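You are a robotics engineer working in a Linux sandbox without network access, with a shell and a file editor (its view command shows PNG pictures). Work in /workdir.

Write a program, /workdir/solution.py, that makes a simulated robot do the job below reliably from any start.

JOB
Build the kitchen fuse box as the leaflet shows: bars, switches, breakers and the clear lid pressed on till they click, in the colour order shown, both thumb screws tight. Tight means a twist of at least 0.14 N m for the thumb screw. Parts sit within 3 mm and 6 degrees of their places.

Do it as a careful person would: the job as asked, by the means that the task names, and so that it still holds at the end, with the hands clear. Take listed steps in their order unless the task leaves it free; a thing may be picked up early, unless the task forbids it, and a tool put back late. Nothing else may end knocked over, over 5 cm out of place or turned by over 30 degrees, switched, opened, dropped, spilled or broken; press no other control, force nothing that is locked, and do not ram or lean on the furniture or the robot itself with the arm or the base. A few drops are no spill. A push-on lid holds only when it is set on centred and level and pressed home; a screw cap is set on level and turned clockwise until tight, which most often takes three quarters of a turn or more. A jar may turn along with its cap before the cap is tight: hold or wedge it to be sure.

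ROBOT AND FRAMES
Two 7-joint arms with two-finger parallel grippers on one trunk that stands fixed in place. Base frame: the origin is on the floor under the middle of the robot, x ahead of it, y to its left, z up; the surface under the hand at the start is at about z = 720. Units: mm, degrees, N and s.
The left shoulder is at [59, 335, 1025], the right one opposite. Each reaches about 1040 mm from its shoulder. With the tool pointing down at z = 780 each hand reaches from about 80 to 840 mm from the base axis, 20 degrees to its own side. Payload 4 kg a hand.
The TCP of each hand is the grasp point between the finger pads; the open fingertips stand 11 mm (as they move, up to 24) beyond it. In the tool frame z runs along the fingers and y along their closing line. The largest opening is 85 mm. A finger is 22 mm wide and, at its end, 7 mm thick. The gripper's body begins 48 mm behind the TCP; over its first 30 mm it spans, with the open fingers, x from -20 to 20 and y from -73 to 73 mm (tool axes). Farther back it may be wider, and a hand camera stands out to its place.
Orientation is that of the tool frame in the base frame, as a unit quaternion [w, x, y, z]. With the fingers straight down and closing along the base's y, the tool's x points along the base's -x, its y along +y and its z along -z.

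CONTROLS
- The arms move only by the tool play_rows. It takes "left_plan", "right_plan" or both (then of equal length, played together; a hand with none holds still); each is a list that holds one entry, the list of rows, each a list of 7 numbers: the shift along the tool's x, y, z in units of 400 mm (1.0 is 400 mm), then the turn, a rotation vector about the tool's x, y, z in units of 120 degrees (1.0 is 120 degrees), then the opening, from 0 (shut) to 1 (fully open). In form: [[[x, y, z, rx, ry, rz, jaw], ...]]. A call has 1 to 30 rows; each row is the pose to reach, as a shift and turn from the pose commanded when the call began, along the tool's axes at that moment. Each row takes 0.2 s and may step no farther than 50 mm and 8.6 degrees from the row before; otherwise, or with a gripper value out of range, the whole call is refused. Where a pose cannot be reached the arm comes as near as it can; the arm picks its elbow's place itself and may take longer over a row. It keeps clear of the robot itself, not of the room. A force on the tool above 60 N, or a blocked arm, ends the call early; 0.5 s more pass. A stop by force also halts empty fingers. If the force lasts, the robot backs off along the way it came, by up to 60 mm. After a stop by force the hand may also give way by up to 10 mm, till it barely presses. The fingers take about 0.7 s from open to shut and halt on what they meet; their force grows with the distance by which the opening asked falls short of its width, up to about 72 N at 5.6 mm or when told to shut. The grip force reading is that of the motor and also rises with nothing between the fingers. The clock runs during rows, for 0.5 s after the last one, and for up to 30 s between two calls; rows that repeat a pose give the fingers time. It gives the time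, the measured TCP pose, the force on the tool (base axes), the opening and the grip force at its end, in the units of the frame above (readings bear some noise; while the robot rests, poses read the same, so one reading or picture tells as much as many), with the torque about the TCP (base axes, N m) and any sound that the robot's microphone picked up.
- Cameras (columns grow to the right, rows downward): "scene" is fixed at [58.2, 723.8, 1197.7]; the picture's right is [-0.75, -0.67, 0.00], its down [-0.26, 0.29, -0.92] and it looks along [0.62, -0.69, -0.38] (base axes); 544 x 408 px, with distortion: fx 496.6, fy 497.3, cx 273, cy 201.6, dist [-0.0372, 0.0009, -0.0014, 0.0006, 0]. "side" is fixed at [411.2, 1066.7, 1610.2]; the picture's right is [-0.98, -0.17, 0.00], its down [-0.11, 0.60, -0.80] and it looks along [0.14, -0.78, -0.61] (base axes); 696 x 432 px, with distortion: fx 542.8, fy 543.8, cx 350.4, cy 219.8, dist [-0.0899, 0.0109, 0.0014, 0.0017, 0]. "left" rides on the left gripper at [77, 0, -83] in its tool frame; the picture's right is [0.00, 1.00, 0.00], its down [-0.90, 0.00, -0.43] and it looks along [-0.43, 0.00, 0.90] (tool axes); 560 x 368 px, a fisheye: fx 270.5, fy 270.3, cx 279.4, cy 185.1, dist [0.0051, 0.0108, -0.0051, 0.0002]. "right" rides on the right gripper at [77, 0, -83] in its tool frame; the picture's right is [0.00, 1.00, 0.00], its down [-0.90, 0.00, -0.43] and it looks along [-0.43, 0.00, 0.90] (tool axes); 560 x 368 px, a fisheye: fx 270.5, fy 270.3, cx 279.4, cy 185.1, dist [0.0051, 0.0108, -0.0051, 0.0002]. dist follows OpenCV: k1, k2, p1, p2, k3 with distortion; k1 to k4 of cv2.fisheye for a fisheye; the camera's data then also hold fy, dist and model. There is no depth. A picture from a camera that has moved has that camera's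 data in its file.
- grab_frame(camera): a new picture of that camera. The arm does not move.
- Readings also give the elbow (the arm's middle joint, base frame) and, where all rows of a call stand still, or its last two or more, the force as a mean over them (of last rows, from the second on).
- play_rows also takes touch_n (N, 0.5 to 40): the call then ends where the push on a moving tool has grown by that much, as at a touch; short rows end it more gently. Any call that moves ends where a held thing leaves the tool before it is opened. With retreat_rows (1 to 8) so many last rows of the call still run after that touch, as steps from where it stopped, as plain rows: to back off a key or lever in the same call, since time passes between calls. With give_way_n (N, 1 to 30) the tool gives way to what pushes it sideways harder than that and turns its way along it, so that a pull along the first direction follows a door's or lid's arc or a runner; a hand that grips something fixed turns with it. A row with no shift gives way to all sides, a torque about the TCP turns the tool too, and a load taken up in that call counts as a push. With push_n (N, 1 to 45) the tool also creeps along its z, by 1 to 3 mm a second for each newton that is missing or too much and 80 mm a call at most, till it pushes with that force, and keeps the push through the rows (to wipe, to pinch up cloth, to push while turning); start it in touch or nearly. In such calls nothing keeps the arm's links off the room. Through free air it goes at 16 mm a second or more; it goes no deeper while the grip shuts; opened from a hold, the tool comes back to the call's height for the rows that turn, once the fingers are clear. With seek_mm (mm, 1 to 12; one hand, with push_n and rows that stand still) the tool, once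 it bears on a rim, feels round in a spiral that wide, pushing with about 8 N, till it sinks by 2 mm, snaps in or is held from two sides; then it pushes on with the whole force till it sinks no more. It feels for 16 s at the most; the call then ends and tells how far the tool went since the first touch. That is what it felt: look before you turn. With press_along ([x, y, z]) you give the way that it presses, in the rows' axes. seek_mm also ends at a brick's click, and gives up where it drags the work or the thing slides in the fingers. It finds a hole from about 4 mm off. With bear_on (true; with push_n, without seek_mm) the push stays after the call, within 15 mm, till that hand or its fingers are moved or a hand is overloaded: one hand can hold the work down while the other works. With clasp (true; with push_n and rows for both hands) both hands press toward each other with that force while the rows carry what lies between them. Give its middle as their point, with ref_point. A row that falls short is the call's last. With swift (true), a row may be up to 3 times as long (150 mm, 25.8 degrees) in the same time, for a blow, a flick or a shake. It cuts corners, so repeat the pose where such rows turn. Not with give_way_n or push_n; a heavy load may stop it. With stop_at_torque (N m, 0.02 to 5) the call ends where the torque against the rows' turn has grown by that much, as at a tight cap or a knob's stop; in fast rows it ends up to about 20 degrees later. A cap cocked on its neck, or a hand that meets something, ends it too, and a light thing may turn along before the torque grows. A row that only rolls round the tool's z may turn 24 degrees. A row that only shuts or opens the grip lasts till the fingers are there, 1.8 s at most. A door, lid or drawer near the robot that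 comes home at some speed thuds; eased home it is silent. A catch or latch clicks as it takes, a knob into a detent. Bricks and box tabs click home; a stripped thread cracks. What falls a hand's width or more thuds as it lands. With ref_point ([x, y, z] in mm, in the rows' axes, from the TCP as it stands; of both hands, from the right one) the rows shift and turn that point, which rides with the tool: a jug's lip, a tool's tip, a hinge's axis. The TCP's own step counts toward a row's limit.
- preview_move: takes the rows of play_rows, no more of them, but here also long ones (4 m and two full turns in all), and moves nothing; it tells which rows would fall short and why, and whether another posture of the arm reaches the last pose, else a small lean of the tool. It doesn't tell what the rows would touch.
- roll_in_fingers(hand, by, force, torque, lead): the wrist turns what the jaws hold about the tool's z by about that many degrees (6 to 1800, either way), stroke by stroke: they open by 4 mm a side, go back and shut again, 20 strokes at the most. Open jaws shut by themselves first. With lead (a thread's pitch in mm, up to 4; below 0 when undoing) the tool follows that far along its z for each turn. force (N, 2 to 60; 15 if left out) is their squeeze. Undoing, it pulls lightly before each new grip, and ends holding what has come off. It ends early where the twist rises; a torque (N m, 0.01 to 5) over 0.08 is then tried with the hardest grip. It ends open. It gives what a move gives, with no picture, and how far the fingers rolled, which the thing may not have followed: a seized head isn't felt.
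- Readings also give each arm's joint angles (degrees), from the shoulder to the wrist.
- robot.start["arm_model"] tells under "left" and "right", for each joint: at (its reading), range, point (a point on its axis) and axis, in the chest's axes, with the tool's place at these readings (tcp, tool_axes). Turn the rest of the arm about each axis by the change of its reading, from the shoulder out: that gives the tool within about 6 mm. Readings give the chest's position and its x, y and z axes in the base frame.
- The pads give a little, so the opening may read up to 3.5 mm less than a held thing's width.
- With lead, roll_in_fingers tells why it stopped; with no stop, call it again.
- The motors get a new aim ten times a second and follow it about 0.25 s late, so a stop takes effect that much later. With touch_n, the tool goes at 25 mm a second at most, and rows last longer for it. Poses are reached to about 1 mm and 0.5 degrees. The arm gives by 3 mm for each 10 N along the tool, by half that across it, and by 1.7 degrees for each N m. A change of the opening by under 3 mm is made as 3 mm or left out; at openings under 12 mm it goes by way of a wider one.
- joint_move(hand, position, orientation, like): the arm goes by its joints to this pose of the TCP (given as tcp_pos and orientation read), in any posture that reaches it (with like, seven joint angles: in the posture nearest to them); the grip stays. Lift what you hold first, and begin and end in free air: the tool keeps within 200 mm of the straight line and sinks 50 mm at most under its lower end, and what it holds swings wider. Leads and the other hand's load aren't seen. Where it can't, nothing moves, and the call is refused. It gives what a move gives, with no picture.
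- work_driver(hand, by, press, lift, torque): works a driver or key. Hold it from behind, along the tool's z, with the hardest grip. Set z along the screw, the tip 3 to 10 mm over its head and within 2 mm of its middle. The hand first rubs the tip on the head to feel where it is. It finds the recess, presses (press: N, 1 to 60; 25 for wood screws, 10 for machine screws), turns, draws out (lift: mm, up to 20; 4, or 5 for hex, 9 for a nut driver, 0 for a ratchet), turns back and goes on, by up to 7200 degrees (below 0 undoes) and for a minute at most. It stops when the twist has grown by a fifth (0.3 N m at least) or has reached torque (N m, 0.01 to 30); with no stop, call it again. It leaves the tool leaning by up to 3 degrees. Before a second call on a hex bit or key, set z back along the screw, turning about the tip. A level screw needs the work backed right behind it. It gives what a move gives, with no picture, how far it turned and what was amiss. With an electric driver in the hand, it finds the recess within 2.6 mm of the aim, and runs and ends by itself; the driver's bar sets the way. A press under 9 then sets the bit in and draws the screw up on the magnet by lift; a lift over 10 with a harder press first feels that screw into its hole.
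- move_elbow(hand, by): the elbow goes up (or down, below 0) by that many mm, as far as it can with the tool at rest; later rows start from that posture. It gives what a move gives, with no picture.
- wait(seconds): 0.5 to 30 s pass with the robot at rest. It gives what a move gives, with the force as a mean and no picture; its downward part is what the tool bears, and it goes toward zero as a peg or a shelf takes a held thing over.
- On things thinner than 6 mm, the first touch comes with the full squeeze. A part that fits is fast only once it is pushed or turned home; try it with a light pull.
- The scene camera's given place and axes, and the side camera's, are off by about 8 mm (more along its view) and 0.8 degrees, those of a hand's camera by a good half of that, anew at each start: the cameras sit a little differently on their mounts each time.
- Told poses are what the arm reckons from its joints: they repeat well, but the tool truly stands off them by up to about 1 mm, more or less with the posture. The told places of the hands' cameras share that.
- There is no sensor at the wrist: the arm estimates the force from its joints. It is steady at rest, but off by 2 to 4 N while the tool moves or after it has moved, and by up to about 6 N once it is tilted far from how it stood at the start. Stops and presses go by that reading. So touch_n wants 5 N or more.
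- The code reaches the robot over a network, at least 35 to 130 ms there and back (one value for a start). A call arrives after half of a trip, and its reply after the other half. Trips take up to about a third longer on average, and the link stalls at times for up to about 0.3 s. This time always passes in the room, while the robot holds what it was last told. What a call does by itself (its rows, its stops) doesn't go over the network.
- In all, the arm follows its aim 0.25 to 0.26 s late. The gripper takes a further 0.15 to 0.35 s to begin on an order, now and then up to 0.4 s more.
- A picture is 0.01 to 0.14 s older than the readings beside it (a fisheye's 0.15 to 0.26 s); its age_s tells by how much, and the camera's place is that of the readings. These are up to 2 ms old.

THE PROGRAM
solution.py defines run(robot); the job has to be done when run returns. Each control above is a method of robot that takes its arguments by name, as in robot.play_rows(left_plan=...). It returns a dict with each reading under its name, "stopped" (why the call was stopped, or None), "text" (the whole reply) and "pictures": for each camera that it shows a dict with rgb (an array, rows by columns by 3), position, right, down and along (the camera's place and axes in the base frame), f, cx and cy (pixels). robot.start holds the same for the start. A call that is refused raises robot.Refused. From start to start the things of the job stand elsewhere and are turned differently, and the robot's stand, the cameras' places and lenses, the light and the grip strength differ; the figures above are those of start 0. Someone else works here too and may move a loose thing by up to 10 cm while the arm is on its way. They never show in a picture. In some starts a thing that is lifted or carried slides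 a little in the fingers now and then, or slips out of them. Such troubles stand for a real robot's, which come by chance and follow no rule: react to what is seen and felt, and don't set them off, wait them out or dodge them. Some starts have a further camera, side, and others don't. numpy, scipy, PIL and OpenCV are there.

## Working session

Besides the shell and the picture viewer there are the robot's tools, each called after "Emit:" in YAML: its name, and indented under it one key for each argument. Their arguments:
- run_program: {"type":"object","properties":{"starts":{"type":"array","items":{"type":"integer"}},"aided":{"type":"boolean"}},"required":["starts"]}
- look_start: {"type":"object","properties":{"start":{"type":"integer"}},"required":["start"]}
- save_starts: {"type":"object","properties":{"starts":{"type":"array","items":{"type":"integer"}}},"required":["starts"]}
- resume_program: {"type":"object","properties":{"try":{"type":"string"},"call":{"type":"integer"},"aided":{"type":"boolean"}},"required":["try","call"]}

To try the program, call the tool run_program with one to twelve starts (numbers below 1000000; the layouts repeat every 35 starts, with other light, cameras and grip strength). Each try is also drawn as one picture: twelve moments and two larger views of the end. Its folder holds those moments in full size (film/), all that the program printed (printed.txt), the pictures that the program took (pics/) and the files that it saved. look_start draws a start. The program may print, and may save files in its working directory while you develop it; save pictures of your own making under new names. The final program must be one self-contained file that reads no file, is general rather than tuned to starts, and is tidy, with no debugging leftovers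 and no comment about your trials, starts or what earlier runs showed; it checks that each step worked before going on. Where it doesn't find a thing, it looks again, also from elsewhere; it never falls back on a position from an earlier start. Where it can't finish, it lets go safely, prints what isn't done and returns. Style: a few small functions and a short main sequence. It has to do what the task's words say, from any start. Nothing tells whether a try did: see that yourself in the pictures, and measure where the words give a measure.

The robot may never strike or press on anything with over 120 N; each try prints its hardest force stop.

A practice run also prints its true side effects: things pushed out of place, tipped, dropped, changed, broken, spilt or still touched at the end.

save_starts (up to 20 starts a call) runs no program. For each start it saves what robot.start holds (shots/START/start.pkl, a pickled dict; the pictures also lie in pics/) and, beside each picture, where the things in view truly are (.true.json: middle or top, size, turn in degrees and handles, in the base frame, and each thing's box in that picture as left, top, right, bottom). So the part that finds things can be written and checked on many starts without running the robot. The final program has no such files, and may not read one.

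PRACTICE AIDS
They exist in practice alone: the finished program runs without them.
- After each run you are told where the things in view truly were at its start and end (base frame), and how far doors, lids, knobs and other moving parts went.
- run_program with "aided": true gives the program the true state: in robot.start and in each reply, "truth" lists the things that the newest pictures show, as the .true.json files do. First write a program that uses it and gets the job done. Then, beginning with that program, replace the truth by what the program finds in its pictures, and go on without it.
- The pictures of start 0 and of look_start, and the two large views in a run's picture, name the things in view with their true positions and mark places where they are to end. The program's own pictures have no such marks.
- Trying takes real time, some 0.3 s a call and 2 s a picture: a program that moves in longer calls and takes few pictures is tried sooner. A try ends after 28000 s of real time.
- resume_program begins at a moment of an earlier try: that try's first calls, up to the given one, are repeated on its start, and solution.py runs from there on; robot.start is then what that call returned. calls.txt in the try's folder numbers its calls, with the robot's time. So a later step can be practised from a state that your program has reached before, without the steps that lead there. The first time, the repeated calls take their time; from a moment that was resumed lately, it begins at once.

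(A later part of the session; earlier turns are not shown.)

```bash
cd /workdir; cat src/l_*.py src/j_*.py
```

```text
# ---------------------------------------------------------------- the job

def next_hop(bench, part):
    """Which part to move next for this one's sake, and how: itself, or one that is or will be in the way."""
    box, room = bench.base.pose, bench.room(part)
    others = sorted((other for other in bench.loose() if other is not part and other.pose is not None), key=lambda other: norm(other.middle - part.middle))
    for other in others if part.shape is COVER else ():
        x, y, _ = carry(inv(box), other.middle[None])[0]
        if x > BASE.high[0] and abs(y) < BASE.high[1] + 40 and (hop := hop_aside(bench.room(other, margins=TIGHT), other, box[:3, 3])):
            return other, hop
    seats = [shift(0, 0, height) @ box @ part.seat for height in part.releases]
    if hop := hop_towards(room, part, part.shape is GROMMET and part.tumbled and room.rests(part, [Z]) or seats):
        return part, hop
    near = [] if room.reaches(part) else [other for other in others if norm(other.middle - part.middle) < 170]
    for count, other in enumerate(near, 1):
        if bench.room(part, *near[:count]).reaches(part) and (hop := hop_aside(bench.room(other), other, part.middle)):
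            return other, hop
    if hop := hop_aside(bench.room(part, margins=TIGHT), part, part.middle):
        return part, hop
    part.lose('cannot be grasped')


def advance(bench, part):
    """Takes the next step towards fitting a part."""
    for arm in bench.arms:
        if arm.load:
            return set_aside(bench, arm)
    if not part.sure:
        return bench.search(part)
    seat = bench.base.pose @ part.seat
    distance, angle = part.offset(seat)
    if angle < 6 and distance < 3 and not part.snaps and part.shape is not SCREW:
        return part.fit_in(bench.base.pose)
    if part.shape is SCREW and distance < part.entry and angle < 15:
        return tighten(bench, part)
    if part.shape is GROMMET and part.tumbled and abs(part.pose[2, 2]) > 0.9:
        return tell_way_up(bench, part)
    mover, hop = next_hop(bench, part)
    if not mover.sure:
        return bench.search(mover)
    pick(bench, mover, hop)
    (insert if norm((hop.target - seat)[:2, 3]) < 1 else put_down)(bench, hop.arm, hop.target)


def attempt(robot, step, *arguments):
    """Takes a step and tells whether it went well; what went wrong is left to the next step to put right."""
    try:
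        step(*arguments)
    except (Trouble, robot.Refused) as trouble:
        print(f'Trouble: {trouble}')
        return False
    return True


def fit_part(robot, bench, part):
    """Keeps at one part until it is in or has given too much trouble."""
    patience = 36
    while patience > 0 and not part.fitted:
        patience -= 1 if attempt(robot, advance, bench, part) else 3
    return part.fitted


def run(robot):
    bench = Bench(robot)
    if attempt(robot, bench.survey) or attempt(robot, bench.survey):
        for part in bench.parts:
            if not fit_part(robot, bench, part):
                break
    for arm in bench.arms:
        if arm.load:
            attempt(robot, set_aside, bench, arm)
        attempt(robot, bench.park, arm)
    print('Not done: ' + ', '.join(part.name for part in bench.loose()) if bench.loose() else 'The fuse box is built.')


# ---------------------------------------------------------------- moving about and keeping track

OVERVIEW = [(560, 460, 1000), (740, 460, 1040), (740, 280, 1040), (560, 280, 1000), (560, 100, 1000), (740, 100, 1040)]
CALIBRATION = [(25, 0, 0), (25, 90, 0), (55, 20, 0), (25, -90, 0), (10, -150, 0)]
ALL_ROUND, FARTHER_OUT = [(0, -120, 18), (0, 0, 12), (0, 120, 18)], [(10, 110, 0), (25, 0, 0), (10, -110, 0)]
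NEAR, ON_THE_LEVEL, ON_THE_BENCH = (5, 3, 2, 1.2, 0.8), np.array([1, 1, 0, 0, 0, 1]), (3, 3, 0.7, 0.3, 0.3, 3)


def slab(name, size, height, pose):
    return Thing(name, Shape([Block('', *size, (0, height))], 0), pose)


def passing_over(arm, heights, tools, gap):
    """The tool poses, raised to a level at which the hand and its load clear the heights, and drawn within reach."""
    widths = [round(arm.grip)] if arm.load else [0, FULL_OPENING - PLAY]
    points = np.vstack([points for width in widths for points in hand_points(width)])
    points = np.r_[points, carry(arm.held, arm.load.shape.edge)] if arm.load else points
    for _ in range(4):
        tools = arm.kinematics.within_reach(tools)
        places = carry(tools, points)
        level = (tools[:, 2, 3] + (height_at(heights, places) + gap - places[..., 2]).max(1)).max()
        tools[:, 2, 3] = np.maximum(tools[:, 2, 3], level)
    return arm.kinematics.within_reach(tools)


def fly(arm, heights, goal, *later):
    """Brings a hand over everything to the goal, or as near above it as there is room; an empty hand opens there."""
    goal = passing_over(arm, heights, goal[None], 12)[0]
    posture = arm.posture(goal, *later)
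    count = int(max(norm((goal - arm.pose)[:3, 3]) / 39, np.abs(posture - arm.joints).max() / 7.5)) + 2
    path = np.linspace(arm.pose, goal, count)
    path[1:-1, :3, :3] = arm.kinematics.orientation(np.linspace(arm.joints, posture, count))[1:-1]
    path = passing_over(arm, np.maximum(heights, MAT_TOP + 62), path, 22)
    if (rise := path[0, 2, 3] - arm.pose[2, 3]) > 3:
        arm.move(*arm.column(arm.pose, 0, rise)[1:])
    arrived = arm.move(*path[1:])
    if arm.stopped:
        raise Trouble(f'the {arm.side} arm was stopped on its way')
    if not arrived or np.abs(posture - arm.joints).max() > 25:
        arm.move(arm.column(arm.pose, 0, 30)[-1])
        arm.swing(arm.column(path[-1], 0, 30)[-1], posture)
    arm.move(*arm.column(goal, arm.pose[2, 3] - goal[2, 3], 0)[1:], jaw=None if arm.load else FULL_OPENING, still=2)


def find_box(views):
    """The pose of the box's base, which stands on the mat."""
    scan = Scan(views, [slab('mat', (2000, 2000), MAT_THICKNESS, shift(700, 0, TABLE))], [], BENCH_LOW, BENCH_HIGH)
    guesses = scan.guesses(Thing('base', BASE), (Z,), 4, False)
    fits = [refine(BASE, pose, views, []) for guess in guesses for pose in (guess, reversed_pose(BASE, guess))]
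    return max(fits, key=lambda found: found[1], default=(None, 0))


def upright_at(pose, height):
    """The pose's place and heading, level at this height."""
    return shift(*pose[:2, 3], height) @ turn(Z, np.degrees(np.arctan2(pose[1, 0], pose[0, 0])))


def calibrate(views, box):
    """Corrects the cameras' places and colours by pictures of the box; returns its pose and the share of its edges met."""
    for reaches in ((16, 16, 12, 12, 10, 10), (10, 10, 7, 7, 5, 5), (7, 5, 5, 3, 3, 2), (4, 3, 2, 1.2, 0.8), (2, 1.2, 0.8, 0.8)):
        box, support = fit(BASE, box, views, slack=(5, 5, 3, 0.1, 0.1, 1), reaches=reaches, remount=1)
    points, samples = carry(box, BASE.face), collections.defaultdict(list)
    for view in views:
        facing = (BASE.face_colour == 'white') & ((unit(view.pose[:3, 3] - points) @ box[:3, :3] * BASE.face_out).sum(1) > 0.5)
        samples[view.mount] += list(sample(view.rgb, view.project(points[unhidden(view, points, facing, [(BASE, box)])])))
    for mount, colours in samples.items():
        mount.white = np.median(colours, 0)
    return upright_at(box, MAT_TOP), support


class Bench:
    """The two arms, and what is known of the things round them."""

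    def __init__(self, robot):
        self.arms, self.parts = [Arm(robot, side) for side in ('left', 'right')], kit()
        self.mat, self.base = Thing('mat', MAT), Thing('base', BASE)
        self.scenery = [slab('unseen', (900, 2000), 130, shift(900, 0, TABLE))]

    def things(self, *but):
        but = [*but, *(arm.load for arm in self.arms)]
        return [thing for thing in (self.mat, self.base, *self.scenery, *self.parts) if thing.pose is not None and thing not in but]

    def loose(self):
        return [part for part in self.parts if not part.fitted]

    def fitted(self):
        return [part for part in self.parts if part.fitted]

    def room(self, *but, margins=MARGINS):
        return Room(self.arms, self.things(*but), margins)

    def park(self, *arms):
        for arm in arms:
            if norm((arm.pose - arm.parking)[:3, 3]) > 100:
                fly(arm, height_map(self.things(), 25), arm.parking)

    def travel(self, arm, goal, *later):
        self.park(*(other for other in self.arms if other is not arm))
        fly(arm, height_map(self.things(), 25), goal, *later)

    def overview(self, offset):
        """Pictures of the whole bench from straight above."""
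        for (arm, side), place in itertools.product(zip(self.arms, BOTH), OVERVIEW):
            self.travel(arm, shift(np.add(place, offset) * (1, side, 1)) @ DOWN @ turn(Z, 90) @ inv(CAMERA))
            yield arm.look()

    def peer(self, arm, point, distance, angles):
        """Pictures of a spot, with the hand at each of these leans towards the robot, headings and tilts."""
        heading = np.degrees(np.arctan2(*(point - arm.kinematics.shoulder)[1::-1]))
        for lean, yaw, tilt in angles:
            camera = turn(Z, heading) @ turn(Y, -lean) @ turn(Z, yaw) @ turn(Y, tilt) @ DOWN @ CAMERA
            self.travel(arm, shift(point - camera[:3, 3] - distance * camera[:3, 2]) @ camera @ inv(CAMERA))
            yield arm.look()

    def survey(self):
        """Finds the box, learns the cameras' errors from it, and finds all that lies round it."""
        views = []
        for offset in ((0, 0, 0), (-40, -80, 0), (30, 60, 30)):
            views += self.overview(offset)
            if self.base.pose is None:
                self.meet_box(views)
            if self.base.pose is not None and self.take_stock(views):
                return
        if self.base.pose is None:
            raise Trouble('the box is not to be found')

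    def meet_box(self, views):
        box, mark = find_box(views)
        if mark < 0.2:
            return
        close = [view for arm in self.arms[::-1] for view in self.peer(arm, box[:3, 3] + 13 * Z, 270, CALIBRATION)]
        box, support = calibrate(close, upright_at(box, MAT_TOP))
        if support > 0.4:
            self.mat.place(box), self.base.place(box)
            heaps = find_heaps(Scan(views, [self.mat], [], BENCH_LOW, BENCH_HIGH))
            self.scenery = [Thing('leaflet', LEAFLET, find_leaflet(views, box, solids([self.base]))[0]), Thing('clutter', SURROUNDINGS, box), *heaps]

    def locate(self, parts, views, middle, reach, least):
        """Looks in pictures for parts within reach of a spot: round the box, then in and on it."""
        box, built = self.base.pose, [self.base, *self.fitted()]
        low, high = np.maximum(middle - reach, BENCH_LOW), np.minimum(middle + reach, BENCH_HIGH - (100, 0))
        find(parts, views, [self.mat], [*self.things(self.mat), slab('roof', (170, 250), 40, box)], low, high, least)
        low, high = np.maximum(low, box[:2, 3] - BASE.high[:2]), np.minimum(high, box[:2, 3] + BASE.high[:2])
        if (high - low > 20).all():
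            find([part for part in parts if part.handled], views, [self.mat, *built], self.things(self.mat, *built), low, high, max(least, 0.42))

    def take_stock(self, views):
        """Finds the loose parts anew, the plain blank last; tells whether none is missing."""
        loose = self.loose()
        for part in loose:
            part.pose = None
        for parts in ([part for part in loose if part.name != 'blank module'], loose):
            self.locate(parts, views, self.base.pose[:2, 3], 520, 0)
        for part in loose:
            part.sure = part.pose is not None and part.pose[2, 2] > 0.9
            part.tumbled |= not part.sure
        return all(part.pose is not None for part in loose)

    def search(self, part):
        """Looks for a part from all round where it was last known, then farther out, then over the whole bench."""
        if part.pose is not None:
            last, spot, part.pose = part.pose, part.middle, None
            spot[2] = min(spot[2], height_at(height_map(self.things()), spot) + 15)
            arm, views = min(self.arms, key=lambda arm: norm(arm.kinematics.shoulder - spot)), []
            for distance, angles, reach, least in ((185, ALL_ROUND, 90, 0.5), (320, FARTHER_OUT, 230, 0)):
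                views += self.peer(arm, spot, distance, angles)
                self.locate([part], views, spot[:2], reach, least)
                if part.pose is not None:
                    way, angle = part.offset(last)
                    part.sure, part.tumbled = way < 90 or part.pose[2, 2] > 0.9, part.tumbled or way > 10 or angle > 20
                    return
        part.tumbled = True
        self.take_stock(list(self.overview(np.random.default_rng().uniform(-40, 40, 3))))
        if part.pose is None:
            part.lose('is not to be found')

    def sight(self, part, view, guesses, slack=ON_THE_BENCH, least=0.25):
        """Corrects a part's pose by one picture, which has to show it near one of the guesses."""
        others = neighbours(part.shape, part.pose, solids(self.things(part, self.mat)))
        guesses = [*guesses, settle(part.shape, guesses[0], [view], others, (4, 2), ON_THE_LEVEL)]
        fits = [fit(part.shape, guess, [view], others, slack, shift(part.middle), NEAR, STEADY) for guess in guesses]
        marks = [abs(support * colour_mark(colour_tests(part.shape, pose, [view], others), pose)) ** 0.5 for pose, support in fits]
        if max(marks) < least:
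            part.lose('is not where it was')
        part.place(fits[np.argmax(marks)][0])
        if min(part.offset(guess)[0] for guess in guesses[:-1]) > 8:
            part.lose('has moved')
        return marks

    def box_in(self, view, *hiding):
        """The box's pose as one picture shows it; where the mat has slid, what is on it is taken to have gone along."""
        shape, box = assembly(tuple(self.fitted())), self.base.pose
        others = [(other, pose) for other, pose in [*solids(self.things(self.mat, self.base, *self.fitted())), *hiding] if other is not LID]
        fits = [fit(shape, box, [view], neighbours(shape, box, others), slack, None, reaches, STEADY)
                for slack, reaches in (((1.5, 1.5, 1, 0.15, 0.15, 0.2), NEAR), ((8, 8, 1, 0.15, 0.15, 2), (16, 11, 8, *NEAR)))]
        pose, support = fits[fits[1][1] > fits[0][1] + 0.1]
        if support < 0.2:
            raise Trouble('the box is not to be seen')
        slide = upright_at(pose, MAT_TOP) @ inv(box)
        if norm(carry(slide @ box, BASE.corners) - carry(box, BASE.corners)).max() > 3.5:
            for thing in self.things(*self.scenery):
                thing.place(slide @ thing.pose)
        return pose
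```

```bash
cd /workdir; cat src/e_*.py src/h_*.py src/i_*.py
```

```text
# ---------------------------------------------------------------- one arm

FULL_OPENING = 85
DOWN = turn(X, 180)


class Trouble(Exception):
    """A step did not go as planned."""


class Arm:
    """An arm with its gripper and its camera; load is the part in its fingers and held that part's pose in the tool frame."""

    def __init__(self, robot, side):
        self.robot, self.side, self.kinematics = robot, side, Kinematics(robot.start, side)
        self.parking = shift(self.kinematics.shoulder * (1, 1.35, 1) + 360 * X) @ turn(Y, -10) @ DOWN
        self.bias, self.mount, self.load, self.held, self.grip = np.zeros(3), Mount(), None, SAME, 0
        self.note(robot.start)
        self.jaw = min(self.width, FULL_OPENING)
        self.view(robot.start)

    def note(self, reply):
        """Takes in the readings of a reply."""
        position, quaternion, self.joints, self.width = (
            np.array(reply[f'{self.side}_{name}']) for name in ('tcp_pos', 'orientation', 'joint angles', 'grip_width'))
        self.pose = shift(position - self.bias)
        self.pose[:3, :3] = Rotation.from_quat(np.roll(quaternion, -1)).as_matrix()
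        self.text, self.stopped = reply['text'], reply.get('stopped') or ''
        if self.load:
            self.load.clicked |= 'snap' in self.text or 'click' in self.text
            if self.width < self.grip / 2:
                self.unload().lose('has slipped out of the fingers')

    def unload(self):
        """Takes the load to be no longer held, and to be where the fingers left it."""
        part, self.load = self.load, None
        part.place(self.pose @ self.held)
        return part

    def move(self, *goals, jaw=None, step=40, still=0, **options):
        """Goes straight from goal to goal, then rests for so many rows; tells whether it got there unhindered."""
        self.jaw = self.jaw if jaw is None else min(jaw, FULL_OPENING)
        path = [self.pose]
        for goal in goals:
            way = apart(goal, path[-1])
            count = int(max(norm(way[:3]) / step, norm(way[3:]) / (24 if options.get('swift') else 8))) + 1
            path += list(nudge(path[-1], way * np.arange(1, count + 1)[:, None] / count))
        path = np.array(path[1:] + path[-1:] * still)
        while len(path):
            rows = untwist(inv(self.pose) @ path[:30]) / np.repeat([400, 120], 3)
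            rows = np.c_[rows, np.full(len(rows), self.jaw / FULL_OPENING)]
            self.note(self.robot.play_rows(**{f'{self.side}_plan': [rows.tolist()]}, **options))
            if 'left the tool' in self.stopped:
                path = path[norm(apart(path[:30], self.pose)).argmin():]
            elif self.stopped or 'out of reach' in self.text:
                return False
            else:
                path = path[30:]
        return True

    def posture(self, goal, *later):
        """Joint angles for a pose, with the elbow where it also suits the later poses."""
        joints, awkward = self.kinematics.postures(np.array([goal, *later]))
        wraps = np.abs(np.diff(joints, axis=0)).max((0, 2), initial=0) > 180
        return joints[0, (awkward.max(0) + 50 * wraps + np.abs(joints[0] - self.joints).max(1) / 100).argmin()]

    def swing(self, goal, posture):
        """Goes by the joints through free air."""
        quaternion = np.roll(Rotation.from_matrix(goal[:3, :3]).as_quat(), 1)
        self.note(self.robot.joint_move(hand=self.side, position=(goal[:3, 3] + self.bias).tolist(),
                                        orientation=quaternion.tolist(), like=posture.tolist()))

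    def column(self, tool, *heights, along_pads=False):
        """Poses from one height over a tool pose to another, drawn in where they would be out of reach."""
        way = unit(Z - along_pads * tool[2, 1] * tool[:3, 1])
        count = int(abs(heights[1] - heights[0]) / 39) + 2
        return self.kinematics.within_reach(np.array([shift(way * height) @ tool for height in np.linspace(*heights, count)]))

    def view(self, reply):
        """The reply's picture; its camera place shows by how much the position readings are off."""
        view = View(reply['pictures'][self.side], self.mount, float(self.width))
        self.bias = self.bias + self.pose[:3, 3] - view.tool[:3, 3]
        self.pose[:3, 3] = view.tool[:3, 3]
        return view

    def look(self):
        return self.view(self.robot.grab_frame(camera=self.side))


# ---------------------------------------------------------------- choosing grasps

PLAY = 7
HOP_COST = 3.5
MARGINS, TIGHT = ((2, 4), (5, 12)), ((1, 4), (4, 12))
WRIST = [disc('', 0, 0, 43, (-150, -95)), disc('', 0, 0, 48, (-250, -150)), Block('', (45, 104), 46, (-125, -68))]
Grip = collections.namedtuple('Grip', 'tools costs width')
Hop = collections.namedtuple('Hop', 'arm start grasp width target cost')


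def skin(blocks, step, sides=1):
    """Points over the faces of blocks, or with two sides only along their edges."""
    points = []
    for block in blocks:
        grid = np.array(list(itertools.product(*(np.linspace(-1, 1, int(2 * half / step) + 2) for half in block.half))))
        grid = grid[(np.abs(grid) == 1).sum(1) >= sides]
        if block.round:
            grid[:, :2] /= norm(grid[:, :2]).clip(1)[:, None]
        points.append(block.mid + grid * block.half)
    return np.vstack(points).astype(np.float32)


@functools.cache
def hand_points(width):
    """Points on the fingers, wherever they are while they shut on this width, and points on the rest of the hand."""
    opening, tip = min(width + PLAY, FULL_OPENING), fingertip(width)
    pads, blocks = [Block('', 22, (s * width / 2, s * (opening / 2 + 7)), (tip - 37.5, tip)) for s in BOTH], hand_shape(opening).blocks
    rest, kept = np.r_[skin(blocks[4:], 15), skin(WRIST, 25)], []
    rest = rest[np.argsort(-norm(rest * (2, 1, 1) + 150 * Z))]
    while len(rest):
        kept.append(rest[0])
        rest = rest[norm(rest - rest[0]) > np.clip(-rest[0, 2] / 3, 9, 30)]
    return np.r_[skin(pads, 5.6, 2), skin(blocks[2:4], 8, 2)], np.array(kept)


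def clear_of(shape, tools, width, axis=0 * X):
    """Indices of the tool poses at which the hand touches the shape at most on its faces across the axis."""
    keep = np.arange(len(tools))
    for points, (margin, _) in zip(hand_points(width), MARGINS):
        points = carry(tools[keep], points)
        for mid, half in zip(shape.mids, shape.halves + np.where(axis, -0.5, margin)):
            clear = ~(np.abs(points - mid.astype(np.float32)) < half).all(-1).any(-1)
            keep, points = keep[clear], points[clear]
    return keep


def grip_across(axis, shape, block, sides=BOTH):
    """The tool poses, in a part's frame, at which the pads take one of its blocks; one side will do for a part with twins."""
    width, a, b, tips = 2 * block.half @ axis, np.roll(axis, 1), np.roll(axis, 2), []
    for side, angle in itertools.product(sides, range(0, 360, 15)):
        tip = shift(block.mid) @ turn(axis, angle)
        tip[:3, :3] = tip[:3, :3] @ np.array([side * a, side * axis, -b]).T
        steps = (spread(block.half @ way + 6, np.clip(block.half @ way / 3.5, 1.8, 12)) for way in (a, b))
        tips += [shift(u * a + v * b) @ tip for u, v in itertools.product(*steps)]
    face = np.array([block.mid + (u * a + v * b) * block.half for u, v in itertools.product(spread(1, 1 / 6), repeat=2)])
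    local = carry(inv(tips), face)
    touched = (np.abs(local[..., 0]) < 10) & (np.abs(local[..., 2] + 18.75) < 18)
    share = (touched.mean(1) * max(1, 4 * (block.half @ a) * (block.half @ b) / 450)).clip(0, 1)
    lever = norm(touched @ face / touched.sum(1, keepdims=True).clip(1) - shape.centre)
    tools, costs = np.float32(tips @ shift(0, 0, -fingertip(width)))[share > 0.16], (4 * (1 - share) ** 2 + lever / 40)[share > 0.16]
    keep = clear_of(shape, tools, width, axis)
    return Grip(tools[keep], costs[keep], width)


def pinched(shape, tips, least):
    """For fingertip poses at which the pads would meet a shape nearly face to face: tool poses, slants and widths."""
    local = carry(np.float32(inv(tips)), np.float32(shape.edge))
    x, y, z = np.moveaxis(local, -1, 0)
    between, on_pad, contacts = (np.abs(x) < 12) & (z < 1), (np.abs(x) < 9.5) & (z < -1.5), []
    for side in BOTH:
        met = on_pad & (side * y > np.where(between, side * y, -99).max(1, keepdims=True) - 1)
        contacts.append(np.where(met.any(1)[:, None], (met[:, None] @ local)[:, 0] / met.sum(1, keepdims=True).clip(1), -side * 99))
    across, middle = contacts[0] - contacts[1], (contacts[0] + contacts[1]) / 2
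    slants, widths = norm(across[:, ::2]) / across[:, 1].clip(1), np.ceil(across[:, 1] / 3 + 0.3).astype(int) * 3
    good = (across[:, 1] > least) & (slants < 0.5)
    return (tips @ twist(np.c_[middle * Y - fingertip(least / 0.75) * Z, 0 * middle]))[good], slants[good], widths[good]


class Room:
    """The space that the things on the bench leave to the hands."""

    def __init__(self, arms, things, margins=MARGINS):
        self.arms, self.margins = arms, margins
        self.maps = {margin: height_map(things, margin) for margin in (0, *np.ravel(margins))}

    def costs(self, tools, width, rise=30):
        """For each arm, what speaks against each pose, come to from so far above: lean, stretch, posture and crowding."""
        flat = tools.reshape(-1, 4, 4).astype(np.float32)
        lines = np.array([arm.kinematics.line(flat) for arm in self.arms])
        spans, lean = np.maximum(norm(lines) + 4, norm(lines + rise * Z)), np.degrees(np.arccos(-flat[:, 2, 2].clip(-1, 1)))
        reached = (lean < 63) & (spans < LONGEST_SPAN) & (spans > 330)
        costs, keep = (lean / 45) ** 2 + ((spans - 695).clip(0) / 35) ** 2, np.flatnonzero(reached.any(0))
        for points, (least, ample) in zip(hand_points(width), self.margins):
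            points = carry(flat[keep], points)
            clear = (points[..., 2] - height_at(self.maps[least], points)).min(1) > 0.7 * least
            keep, points = keep[clear], points[clear]
            costs[:, keep] += (1 - (points[..., 2] - height_at(self.maps[ample], points)).min(1) / ample).clip(0, 1)
        total = np.full(costs.shape, np.inf, np.float32)
        for index, arm in enumerate(self.arms):
            own = keep[reached[index, keep]]
            total[index, own] = costs[index, own] + arm.kinematics.postures(flat[own])[1].min(1) / 2
        return np.where(total < 40, total, np.inf).reshape(len(self.arms), *tools.shape[:-2])

    def holds(self, part, grips, pose, rise=30):
        """The costs of holding a part at a pose, by arm, twin and grasp."""
        return np.concatenate([self.costs(pose @ part.twins[:, None] @ grip.tools, grip.width, rise) for grip in grips], -1)

    def reaches(self, part):
        return np.isfinite(self.holds(part, part.grips, part.pose)).any()

    def pinches(self, part):
        """Grasps that meet a small part askew from the robot's side: good enough to lift it out of a tight spot."""
        chance, found = np.random.default_rng(0), []
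        for _ in range(50):
            tips = twist(chance.uniform((-16, 0, -3, 0, 0, 0), (16, 0, 8, 0, 0, 0), (8000, 6)))
            turns = twist(np.zeros((len(tips), 6)))
            turns[:, :3, :3] = Rotation.from_euler('ZXY', chance.uniform((-55, -14, -40), (55, 14, -5), (len(tips), 3)), degrees=True).as_matrix()
            tips = inv(part.pose) @ shift(part.middle) @ turns @ DOWN @ tips
            found.append(pinched(part.shape, tips, 0.75 * part.grips[0].width))
        tools, slants, widths = map(np.concatenate, zip(*found))
        for width in np.unique(widths):
            own = np.flatnonzero(widths == width)
            totals = self.costs(part.pose @ tools[own], width, 10).min(0) + 4 * slants[own]
            best = own[totals.argsort()[:min(np.isfinite(totals).sum(), 20)]]
            yield Grip(tools[best], 4 * slants[best], width)

    def rests(self, part, ups, on_table=False):
        """Poses in which a part can be put down on free stretches of the mat, or lying on the table in front of it."""
        heights, size, spots = self.maps[0], norm(part.shape.high - part.shape.low) / 2, []
        floor, ground = (TABLE, np.roll(heights, -58, 0) > MAT_TOP - 2) if on_table else (MAT_TOP, heights > MAT_TOP - 2)
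        clear, airy, footing = (cv2.distanceTransform(np.uint8(mask), cv2.DIST_L2, 5) for mask in (heights < floor + 2, heights < MAT_TOP + 15, ground))
        space = np.minimum(clear, footing * max(1, size / 75))
        cells = np.argwhere(space[::4, ::4] > 20) * 4
        merit = np.minimum(airy[tuple(cells.T)], 90) + 2 * np.minimum(space[tuple(cells.T)], max(45, size)) - 0.2 * np.abs(cells[:, 0] - 200)
        while len(cells) and len(spots) < 6:
            spots.append(cells[merit.argmax()])
            far = norm(cells - spots[-1]) > 90
            cells, merit = cells[far], merit[far]
        poses = [shift(*(spot + AREA_LOW), floor) @ turn(Z, yaw) @ part.resting(up)
                 for spot, yaw, up in itertools.product(spots, range(0, 360, 30), ups) if not (on_table and up[2] > 0.9)]
        core = part.shape.centre + (part.shape.edge - part.shape.centre) / max(1, size / 50)
        return [pose for pose in poses if min(height_at(clear, carry(pose, part.shape.edge)).min(), height_at(footing, carry(pose, core)).min()) > 4]


def cheapest_hop(room, part, grips, targets, ends, rise=30):
    """The best grasp of a part, and the target to bring it to; ends are the costs at the targets, by arm, twin and grasp."""
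    start = room.holds(part, grips, part.pose, rise) + np.concatenate([grip.costs for grip in grips])
    totals = start.min(1) + np.min(ends, (0, 2), initial=np.inf) if targets else np.array([])
    if not np.isfinite(totals).any():
        return None
    arm, grasp = np.unravel_index(totals.argmin(), totals.shape)
    target, twin = divmod(np.argmin([end[arm, :, grasp] for end in ends]), len(part.twins))
    tool, width = [(tool, grip.width) for grip in grips for tool in grip.tools][grasp]
    return Hop(room.arms[arm], part.pose @ part.twins[start[arm, :, grasp].argmin()], tool, width, targets[target] @ part.twins[twin], totals.min())


def hop_towards(room, part, targets):
    """The first move of the cheapest way to bring a part to one of the targets, with put-downs and new grasps where needed.

    Low targets are preferred, and a last grasp at which the hand's camera looks down on the target.
    """
    quality = np.concatenate([grip.costs for grip in part.grips])
    sights = unit((np.concatenate([grip.tools for grip in part.grips]) @ CAMERA)[:, :3, 3])
    drawbacks = quality * part.snaps + 12 * (1 - sights[:, 2].clip(0) ** 2) ** 4
    ends = [1.5 * room.holds(part, part.grips, target, 50) + drawbacks + (target - targets[0])[2, 3] / 8 for target in targets]
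    hop = cheapest_hop(room, part, part.grips, targets, ends)
    if (hop and hop.cost < HOP_COST + 5) or not room.reaches(part):
        return hop
    rests, stops = [], []
    for on_table in (False, True):
        more = room.rests(part, part.steady_ups, on_table)
        rests, stops = rests + more, stops + [room.holds(part, part.grips, rest) for rest in more]
        later, onward = [], np.min(ends, (0, 2))
        for _ in range(3 if rests else 0):
            later = np.array(stops) + HOP_COST + (np.min(stops, 2) + quality + onward).min((1, 2))[:, None, None, None]
            onward = np.minimum(onward, later.min((0, 2)))
        if hop := cheapest_hop(room, part, part.grips, targets + rests, [*ends, *later]):
            return hop


def hop_aside(room, part, away_from):
    """A move that puts a part down in the open, well away from a spot, by a square grasp or else askew."""
    rests = room.rests(part, part.steady_ups)
    nearness = [4 * np.clip(1.5 - norm(middle_of(part.shape, rest)[:3, 3] - away_from) / 130, 0, 1) for rest in rests]
    grips = part.grips if room.reaches(part) else list(room.pinches(part))
    return cheapest_hop(room, part, grips, rests, [room.holds(part, grips, rest) + near for rest, near in zip(rests, nearness)], 10)


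# ---------------------------------------------------------------- the leaflet's steps

RAIL = (('main switch', 'red', 2), ('earth leakage switch', 'yellow', 2), ('purple breaker', 'purple', 1), ('blue breaker', 'blue', 1),
        ('black breaker', 'dark', 1), ('black breaker', 'dark', 1), ('orange breaker', 'orange', 1), ('green breaker', 'green', 1),
        ('blank module', 'grey', 1))


class Part(Thing):
    """A thing that goes into the box.

    seat is its place in the box, releases are the heights above that at which the fingers may let go,
    and entry is the height within which it is in its guides. It comes down a sidestep clear of its neighbour.
    """

    def __init__(self, name, shape, grips, seat, entry, snaps=False, releases=(0,), sidestep=0, steady_ups=None, **symmetry):
        super().__init__(name, shape, **symmetry)
        self.grips, self.seat, self.entry, self.snaps, self.releases, self.sidestep = grips, seat, entry, snaps, releases, sidestep
        self.steady_ups = steady_ups or self.ups
        self.sure = self.handled = self.tumbled = self.clicked = self.fitted = False

    def lose(self, why):
        """Marks it as to be looked for."""
        self.sure = False
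        raise Trouble(f'the {self.name} {why}')

    def fit_in(self, box):
        self.fitted = True
        self.place(box @ self.seat)

    def offset(self, pose):
        """By how many mm and degrees it is off a pose."""
        ways = apart(middle_of(self.shape, self.pose @ self.twins), middle_of(self.shape, pose))
        return norm(ways[:, :3]).min(), norm(ways[:, 3:]).min()


def grommets():
    rubber = Block('', 10, 31.8, (0, 28.8))
    grips = [grip_across(X, GROMMET, rubber, [1]), grip_across(Y, GROMMET, rubber, [1]), grip_across(Z, GROMMET, rubber)]
    return [Part('grommet', GROMMET, grips, shift(83.5, k * SLOT_PITCH, 10.6), 25.5, releases=(0, 4, 8, 12, 16), twins=2, ups=(Z, X), odd_ups=(Y,))
            for k in (1, 0, -1)]


def bars():
    shape, plastic = bar_shape('blue'), Block('', 14, 56, (0, 20))
    grips = [grip_across(X, shape, plastic, [1]), grip_across(Y, shape, plastic, [1]), grip_across(Z, shape, Block('', 10, 51.6, (0, 27)))]
    return [*(Part(f'{colour} bar', bar_shape(colour), grips, shift(56, y, 3), 4.5, True, twins=2, ups=(Z, X), odd_ups=(-Z,))
              for colour, y in (('blue', 42), ('green', -42))),
            Part('busbar', BUSBAR, [grip_across(X, BUSBAR, Block('', 12, 160, (2, 21.6)))], shift(-53, 1.5 * PITCH, 3), 6.5, odd_ups=(-X, -Z))]


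@functools.cache
def module_grips(ways):
    shape, width = module_shape('red', ways), 18 * ways - 0.2
    return [grip_across(X, shape, Block('', 45, width, (49, 67))), grip_across(Y, shape, Block('', 45, width, (10, 67))),
            *(grip_across(axis, shape, Block('', (s * 23, s * 41), width, (0, 49))) for s in BOTH for axis in (Y, Z))]


def modules():
    """The switches, the breakers and the blank, from right to left."""
    start = -5.5 * PITCH
    for name, colour, ways in RAIL:
        symmetry = dict(twins=2, ups=(Z, Y), odd_ups=(X,)) if colour == 'grey' else dict(ups=(Z, Y, -Y), odd_ups=(X, -X))
        yield Part(name, module_shape(colour, ways), module_grips(ways), shift(0, start + ways * PITCH / 2, 5.9), 3.2, True, sidestep=4, **symmetry)
        start += ways * PITCH


def closures():
    knob = [grip_across(X, SCREW, Block('', 19.8, 6, (17, 30)), [1])]
    return [Part('cover', COVER, [grip_across(X, COVER, Block('', (40.5, 52.5), 109, (18.8, 33)))], shift(0, 0, 40.5), 6),
            *(Part('thumb screw', SCREW, knob, shift(*s * POST, 44.1), 8.5, releases=(4.7,), steady_ups=(X,), twins=24, ups=(Z, X), odd_ups=(-Z,))
              for s in (-1, 1)),
            Part('clear lid', LID, [grip_across(X, LID, Block('', 53, (10, 55), (0, 28)), [1])], shift(0, 0, 60.5), 6, True, twins=2)]


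@functools.cache
def assembly(parts):
    """The shape of the base with these parts in their seats."""
    return Shape(BASE.blocks + [block.shifted(part.seat[:3, 3]) for part in parts for block in part.shape.blocks], 5)


def kit():
    """All parts in the order in which they go in."""
    return [*grommets(), *bars(), *modules(), *closures()]
```

```bash
cd /workdir; cat tail.py; cat lg.sh; cat mk.sh; cat src/b_*.py
```

```text
# ================= development tail (never part of the final program)
import pickle, time, os, traceback
np.set_printoptions(precision=1, suppress=True, linewidth=220)
OPT = {}
#OPTS
class Logged:
    def __init__(s, robot):
        s.robot=robot; s.start=robot.start; s.Refused=robot.Refused; s.log=[]; s.n=0; s.t=0; s.pics=0; s.truth={}
    def __getattr__(s, name):
        f=getattr(s.robot,name)
        def call(**kw):
            s.n+=1; r=f(**kw); s.t=r.get('t',s.t); s.last=r
            for t in r.get('truth',()) if name=='grab_frame' else (): pass
            s.log.append((s.n,name,kw,{k:v for k,v in r.items() if k!='pictures'}))
            e=' | '.join(l for l in r['text'].split('\n') if l.strip() and not l.startswith(('t:','left_','right_','chest','left joints allow','right joints allow','taken','stops so far')))
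            if name!='grab_frame':
                side='left' if 'left_plan' in kw or kw.get('hand')=='left' else 'right'
                if e or name=='joint_move' or 'push_n' in kw or 'stop_at_torque' in kw:
                    say('   .',name[:5],' '.join(f'{k[:5]}{v}' for k,v in kw.items() if k in('push_n','touch_n','swift'))+(f" w{r[side+'_grip_width']} g{r[side+'_grasp_force']} j7 {r[side+'_joint angles'][6]}" if 'stop_at_torque' in kw else ''),np.array(r[side+'_tcp_pos']),'F',np.array(r[side+'_force']),'M',r[side+'_ft_torque'],e.split('; the commanded')[0].replace('the force on the tool changed by as much as was asked','touch')[:170])
            else: s.pics+=1
            return r
        return call
LOG=[]; DATA=[]; R=None; T0=time.time()
def say(*a):
    line=f'[{R.n} t{R.t:.0f} r{time.time()-T0:.0f}] '+' '.join(map(str,a)); LOG.append(line)
    with open('dev.txt','a') as f: f.write(line+'\n')
def vdat(v): return dict(n=getattr(v,'n',None),error=v.mount.error.copy(),white=v.mount.white.copy(),opening=v.opening,told=v.told)
def wrap(owner,name,before=None,after=None):
    f=owner[name] if isinstance(owner,dict) else getattr(owner,name)
    def g(*a,**k):
        c=before(*a,**k) if before else None; r=f(*a,**k)
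        if after: after(c,r,*a,**k)
        return r
    if isinstance(owner,dict): owner[name]=g
    else: setattr(owner,name,g)
G=globals(); lean=lambda T:round(float(np.degrees(np.arccos(np.clip(-T[2,2],-1,1)))))
def pz(p): return 'None' if p.pose is None else f'{p.middle} up{p.pose[2,:3]} yaw{np.degrees(np.arctan2(p.pose[1,1],p.pose[0,1])):.0f}'
def true_of(p):
    ts=[t for t in R.last.get('truth',()) if 'centre' in t]
    if not ts or p.pose is None: return ''
    t=min(ts,key=lambda t:norm(np.array(t['centre'])-p.middle)); return f"TRUE {t['name']} {np.array(t['centre'])-p.middle} yaw{t.get('yaw')} tilt{t.get('tilt')}"
def snap(b): return dict(parts=[(p.pose,p.sure,p.clicked,p.fitted,p.tumbled,p.handled,p.last) for p in b.parts],box=b.base.pose,scenery=[(t.name,[(x.mid,x.half) for x in t.shape.blocks],t.pose) for t in b.scenery],arms=[dict(error=a.mount.error,white=a.mount.white,bias=a.bias,held=a.held,grip=a.grip,jaw=a.jaw,load=b.parts.index(a.load) if a.load else None) for a in b.arms])
def restore(b,s):
    for p,(pose,p.sure,p.clicked,p.fitted,p.tumbled,p.handled,p.last) in zip(b.parts,s['parts']):
        if pose is not None: p.place(pose)
    b.mat.place(s['box']); b.base.place(s['box'])
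    b.scenery=[Thing(n,LEAFLET if n=='leaflet' else Shape([Block('',*zip(m-h,m+h)) for m,h in bl],0),pose) for n,bl,pose in s['scenery']]
    for a,d in zip(b.arms,s['arms']):
        a.mount.error,a.mount.white,a.held,a.grip,a.jaw=d['error'],d['white'],d['held'],d['grip'],d['jaw']; a.load=None if d['load'] is None else b.parts[d['load']]
LASTFIT=[]
wrap(G,'fit',after=lambda c,r,*a,**k:LASTFIT.append(r[1]))
def _look(c,r,a): r.n=R.n; DATA.append(('look',R.n,a.side,vdat(r),R.last.get('truth')))
wrap(Arm,'look',after=_look)
def _adv(b,p): DATA.append(('state',R.n,b.parts.index(p),snap(b))); pickle.dump((R.log,DATA),open('log.pkl','wb'))
wrap(G,'advance',before=_adv,after=lambda c,r,b,p:p.fitted and say('FITTED',p.name))
wrap(G,'next_hop',after=lambda c,r,b,p:say('HOP',r[0].name,pz(r[0]),r[1].arm.side,f'w{r[1].width:.0f} lean {lean(r[1].start@r[1].grasp)}>{lean(r[1].target@r[1].grasp)} cost {r[1].cost:.1f} to',middle_of(r[0].shape,r[1].target)[:3,3],'up',r[1].target[2,:3]))
wrap(G,'calibrate',after=lambda c,r,v,b:say('calibrated',untwist(r[0]),round(r[1],2),[(untwist(m.error),m.white) for m in {x.mount for x in v}]))
wrap(G,'find_box',after=lambda c,r,v:say('box',untwist(r[0]),round(r[1],2)))
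wrap(Bench,'take_stock',after=lambda c,r,b,v:say('stock',r,[(t.name,t.middle) for t in b.scenery],''.join(f"\n      {p.name} {pz(p)} {getattr(p,'mark',0):.2f}" for p in b.loose())))
wrap(Bench,'search',before=lambda b,p:(say('search',p.name,pz(p)),DATA.append(('search',R.n,b.parts.index(p),snap(b)))),after=lambda c,r,b,p:say('  found',pz(p),f"{getattr(p,'mark',0):.2f}",true_of(p)))
def _s0(b,p,v,g,s=ON_THE_BENCH,l=0): DATA.append(('sight',v.n,b.parts.index(p),snap(b),g,s)); return middle_of(p.shape,g[0])
wrap(Bench,'sight',before=_s0,after=lambda c,r,b,p,v,g,*s:say('  sight',p.name,apart(middle_of(p.shape,p.pose),c),np.round(r,2).tolist(),true_of(p)))
def _b0(b,v,*h): LASTFIT.clear(); DATA.append(('box',v.n,snap(b))); return b.base.pose
wrap(Bench,'box_in',before=_b0,after=lambda c,r,b,v,*h:say('  box',np.round(apart(r,c),2).tolist(),np.round(LASTFIT,2).tolist()))
def _l0(a): LASTFIT.clear(); return a.held
def _l1(c,r,a):
    DATA.append(('load',r.n,a.load.name,c,a.held,a.grip)); p=Thing('',a.load.shape,r.tool@a.held); m=shift(a.load.shape.centre)
    say('  load',apart(a.held@m,c@m),f'{LASTFIT[0]:.2f} w{a.width} g{r.tool[2,:3]*-1}',true_of(p))
wrap(G,'look_at_load',before=_l0,after=_l1)
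wrap(G,'lower',after=lambda c,r,a,*x,**k:r>1 and say('  lower short',round(r,1)))
wrap(G,'feel_in',after=lambda c,r,a,tool,rel:(say('  in at',apart(a.pose,tool),'release',round(rel,1)),setattr(a,'aimed',tool)))
wrap(G,'press_home',after=lambda c,r,a:say('  pressed',apart(a.pose,a.aimed),a.load.clicked))
wrap(G,'tell_way_up',after=lambda c,r,b,p:(say('  way up',pz(p),true_of(p)),DATA.append(('wayup',R.n,p.pose))))
wrap(G,'check',after=lambda c,r,b,a,p:say('  check',np.round(p.offset(b.base.pose@p.seat),1)))
wrap(G,'fly',after=lambda c,r,a,*x:OPT.get('fly') and say('  fly',a.side,a.pose[:3,3],a.joints.round()))
_print=print
def print(*a): _print(*a); say(*a)
_run=run
def run(robot):
    global R
    R=Logged(robot)
    if 'resume' in OPT:
        log,data=pickle.load(open(f"/workdir/runs/{OPT['resume'][0]}/log.pkl",'rb')); first=pickle.load(open(f"/workdir/runs/{OPT['resume'][0]}/start.pkl",'rb'))
        now=dict(first); now.update({k:v for k,v in robot.wait(seconds=.5).items() if k!='pictures'}); now['pictures']={k:robot.grab_frame(camera=k)['pictures'][k] for k in('left','right')}; R.start=now
        state=[d for d in data if d[0]=='state' and d[1]==OPT['resume'][1]][-1][3]; Bench.survey=lambda b:restore(b,state)
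    pickle.dump({k:v for k,v in R.start.items() if k!='pictures'},open('start.pkl','wb'))
    fp=G['fit_part']
    def fit_part(robot,b,p):
        if b.parts.index(p) not in OPT.get('only',range(19)): return True
        if 'patience' not in OPT: return fp(robot,b,p)
        left=OPT['patience']*4+8
        while left>0 and not p.fitted: left-=1 if attempt(robot,advance,b,p) else 4
        if not p.fitted: say('GIVING UP',p.name)
        return p.fitted or OPT.get('go_on')
    G['fit_part']=fit_part
    try: _run(R)
    except Exception: print(traceback.format_exc())
    finally: pickle.dump((R.log,DATA),open('log.pkl','wb')); _print('calls',R.n,'pics',R.pics,'t',R.t,'real',round(time.time()-T0),'cpu',round(time.process_time()))
#!/bin/bash
grep -v "  fly \|\. joint" runs/$1/dev.txt | sed 's/ r[0-9]*\]/]/; s/stopped in row [0-9]* ([a-z]* hand): //; s/  */ /g' | cut -c1-${2:-190}
#!/bin/bash
# mk.sh 'OPT.update(...)' -> solution.py with dev tail ; mk.sh final -> plain
cd /workdir
if [ "$1" = final ]; then cat src/*.py > solution.py; else (cat src/*.py; sed "s|^#OPTS|$1|" tail.py) > solution.py; fi
python3 -c "import ast;ast.parse(open('/workdir/solution.py').read())" && wc -l solution.py


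# ---------------------------------------------------------------- the kit
# Every shape has its origin under its middle and lies as it does in the finished box:
# x towards the back wall, y along the rail, z up.

PITCH, SLOT_PITCH, POST = 18.6, 55, np.array([64, 105])
MAT_THICKNESS = 12


def frame(colour, x, y, inner, wall, z):
    """Four walls round an opening."""
    long, wide = inner[0] / 2, inner[1] / 2
    return ([Block(colour, (x + s * long, x + s * (long + wall)), (y - wide - wall, y + wide + wall), z) for s in BOTH]
            + [Block(colour, (x - long, x + long), (y + s * wide, y + s * (wide + wall)), z) for s in BOTH])


def base_shape():
    cuts = np.sort(np.r_[-125, 125, [k * SLOT_PITCH + s * 13.3 for k in (-1, 0, 1) for s in BOTH]])
    blocks = [Block('white', 170, 250, (0, 3)), Block('white', (-85, -82), 250, (3, 40)), Block('white', (82, 85), 250, (3, 14)),
              *(Block('white', (82, 85), span, (14, 40)) for span in cuts.reshape(4, 2)), Block('steel', 35, 11 * PITCH, (3, 10.5)),
              *frame('blue', 56, 42, (15, 57), 2.8, (3, 9.8)), *frame('green', 56, -42, (15, 57), 2.8, (3, 9.8))]
    for s in BOTH:
        end = 1.5 * PITCH + s * 80.6
        blocks += [Block('white', 164, (s * 122, s * 125), (3, 40)), Block('grey', 39.6, (s * 102.3, s * 108.2), (3, 29.8)),
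                   disc('white', *s * POST, 6.6, (3, 41)), disc('brass', *s * POST, 6.6, (41, 55.8)),
                   Block('orange', (-62.3, -43.7), (end, end + s * 2.7), (3, 12))]
        for t in BOTH:
            blocks += [Block('white', (t * 75, t * 81), (s * 115, s * 121), (3, 52)),
                       Block('orange', (t * 6.6 - 53, t * 9.3 - 53), (end - s * 5.6, end), (3, 12))]
    return Shape(blocks, 5)


@functools.cache
def module_shape(colour, ways):
    """A switch or breaker; the grey one is the blank."""
    body, width = 'grey' if colour == 'grey' else 'white', 18 * ways - 0.2
    blocks = [Block(body, 82, width, (4.6, 49)), Block(body, 45, width, (49, 67)),
              *(Block(body, (s * 18, s * 41), width, (0, 4.6)) for s in BOTH)]
    if colour != 'grey':
        blocks += [Block(colour, (-15.8, -8.4), width - 5.4, (67, 76.5)), Block(colour, (2, 21.2), width - 2.6, (67, 67.1)),
                   *(disc('mark', s * 32, 18 * k - 9 * (ways - 1), 3.4, (49, 49.1)) for s in BOTH for k in range(ways))]
    return Shape(blocks)


def bar_shape(colour):
    return Shape([Block(colour, 14, 56, (0, 20)), Block('metal', 10, 51.6, (20, 27))], 3)


def cover_shape():
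    return Shape([*(Block('white', (s * 23.5, s * 85), 250, (16, 18.8)) for s in BOTH),
                  *(Block('white', 47, (s * 102.8, s * 125), (16, 18.8)) for s in BOTH), *frame('white', 0, 0, (164, 244), 3, (0, 16)),
                  Block('grey', (40.5, 52.5), 109, (18.8, 33)), Block('yellow', (-70, -56), (-20, 80), (18.8, 18.9)),
                  *(disc('mark', *s * POST, 2.5, (18.8, 18.9)) for s in BOTH)], 7)


def mat_shape():
    """The mat with its jig and holders, in the frame of the box."""
    blocks = [Block('mat', (-185, 100), 828, (-MAT_THICKNESS, 0))]
    for s in BOTH:
        blocks += [Block('wood', (s * 86, s * 95), 176, (0, 8)), Block('wood', 118, (s * 126, s * 135), (0, 8)),
                   *frame('wood', -154, s * 30 - 115, (6, 6), 8, (0, 12))]
    return Shape(blocks + [wall for y in (-28, 36, 100) for wall in frame('wood', -167, y, (11, 34), 4.2, (0, 6))], 0)


@functools.cache
def hand_shape(opening):
    """The gripper's pads, links and body in the tool frame."""
    gap, tip = opening / 2, fingertip(opening)
    swing = np.radians(46 * (1 - opening / 85))
    inner = (13.2, -77.5), (gap + 6.7, tip - 44.5)
    outer = (30.6 + 31.5 * np.cos(swing), -86 + 31.5 * np.sin(swing)), (gap + 24.7, tip - 51)
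    blocks = [Block('dark', 22, (s * gap, s * (gap + 7)), (tip - 37.5, tip)) for s in BOTH]
    blocks += [Block('dark', 22, (s * (gap + 7), s * (gap + 12)), (tip - 38, tip - 16)) for s in BOTH]
    for s in BOTH:
        blocks.append(Block('dark', 28, (s * (gap + 2), s * (gap + 31)), (tip - 56, tip - 38)))
        for link, width in ((inner, 39), (outer, 28)):
            blocks += [Block('dark', width, (s * (y - 7), s * (y + 7)), (z - 7, z + 7)) for y, z in np.linspace(*link, 6)]
    return Shape(blocks + [Block('dark', 62, 86, (-95, -66))], 0)


def fingertip(opening):
    """How far the fingertips stand beyond the TCP."""
    return np.sqrt(57.5 ** 2 - (opening / 2 - 5.7) ** 2) - 33


MAT = mat_shape()
LEAFLET = Shape([Block('white', (0, 2), 424, (0, 300))], 14)
SURROUNDINGS = Shape([Block('', 900, (s * 700, s * 999), 500) for s in BOTH], 0)
BASE = base_shape()
COVER = cover_shape()
LID = Shape([Block('clear', 53, 212, (0, 28))], 6)
SCREW = Shape([disc('dark', 0, 0, 9.9, (17, 30)), disc('steel', 0, 0, 5, (14.5, 17)), disc('steel', 0, 0, 2.5, (0, 14.5))], 2.5)
GROMMET = Shape([*(Block('dark', (s * 2, s * 5), 31.8, (0, 28.8)) for s in BOTH), Block('dark', 4, 25.6, (3, 28.8))], 3)
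BUSBAR = Shape([Block('orange', 12, 160, (0, 21.6)),
                *(Block('orange', (6, 26), (y - 2.5, y + 2.5), (0, 1.4)) for y in (np.arange(8) - 3.5) * PITCH)], 5)
```

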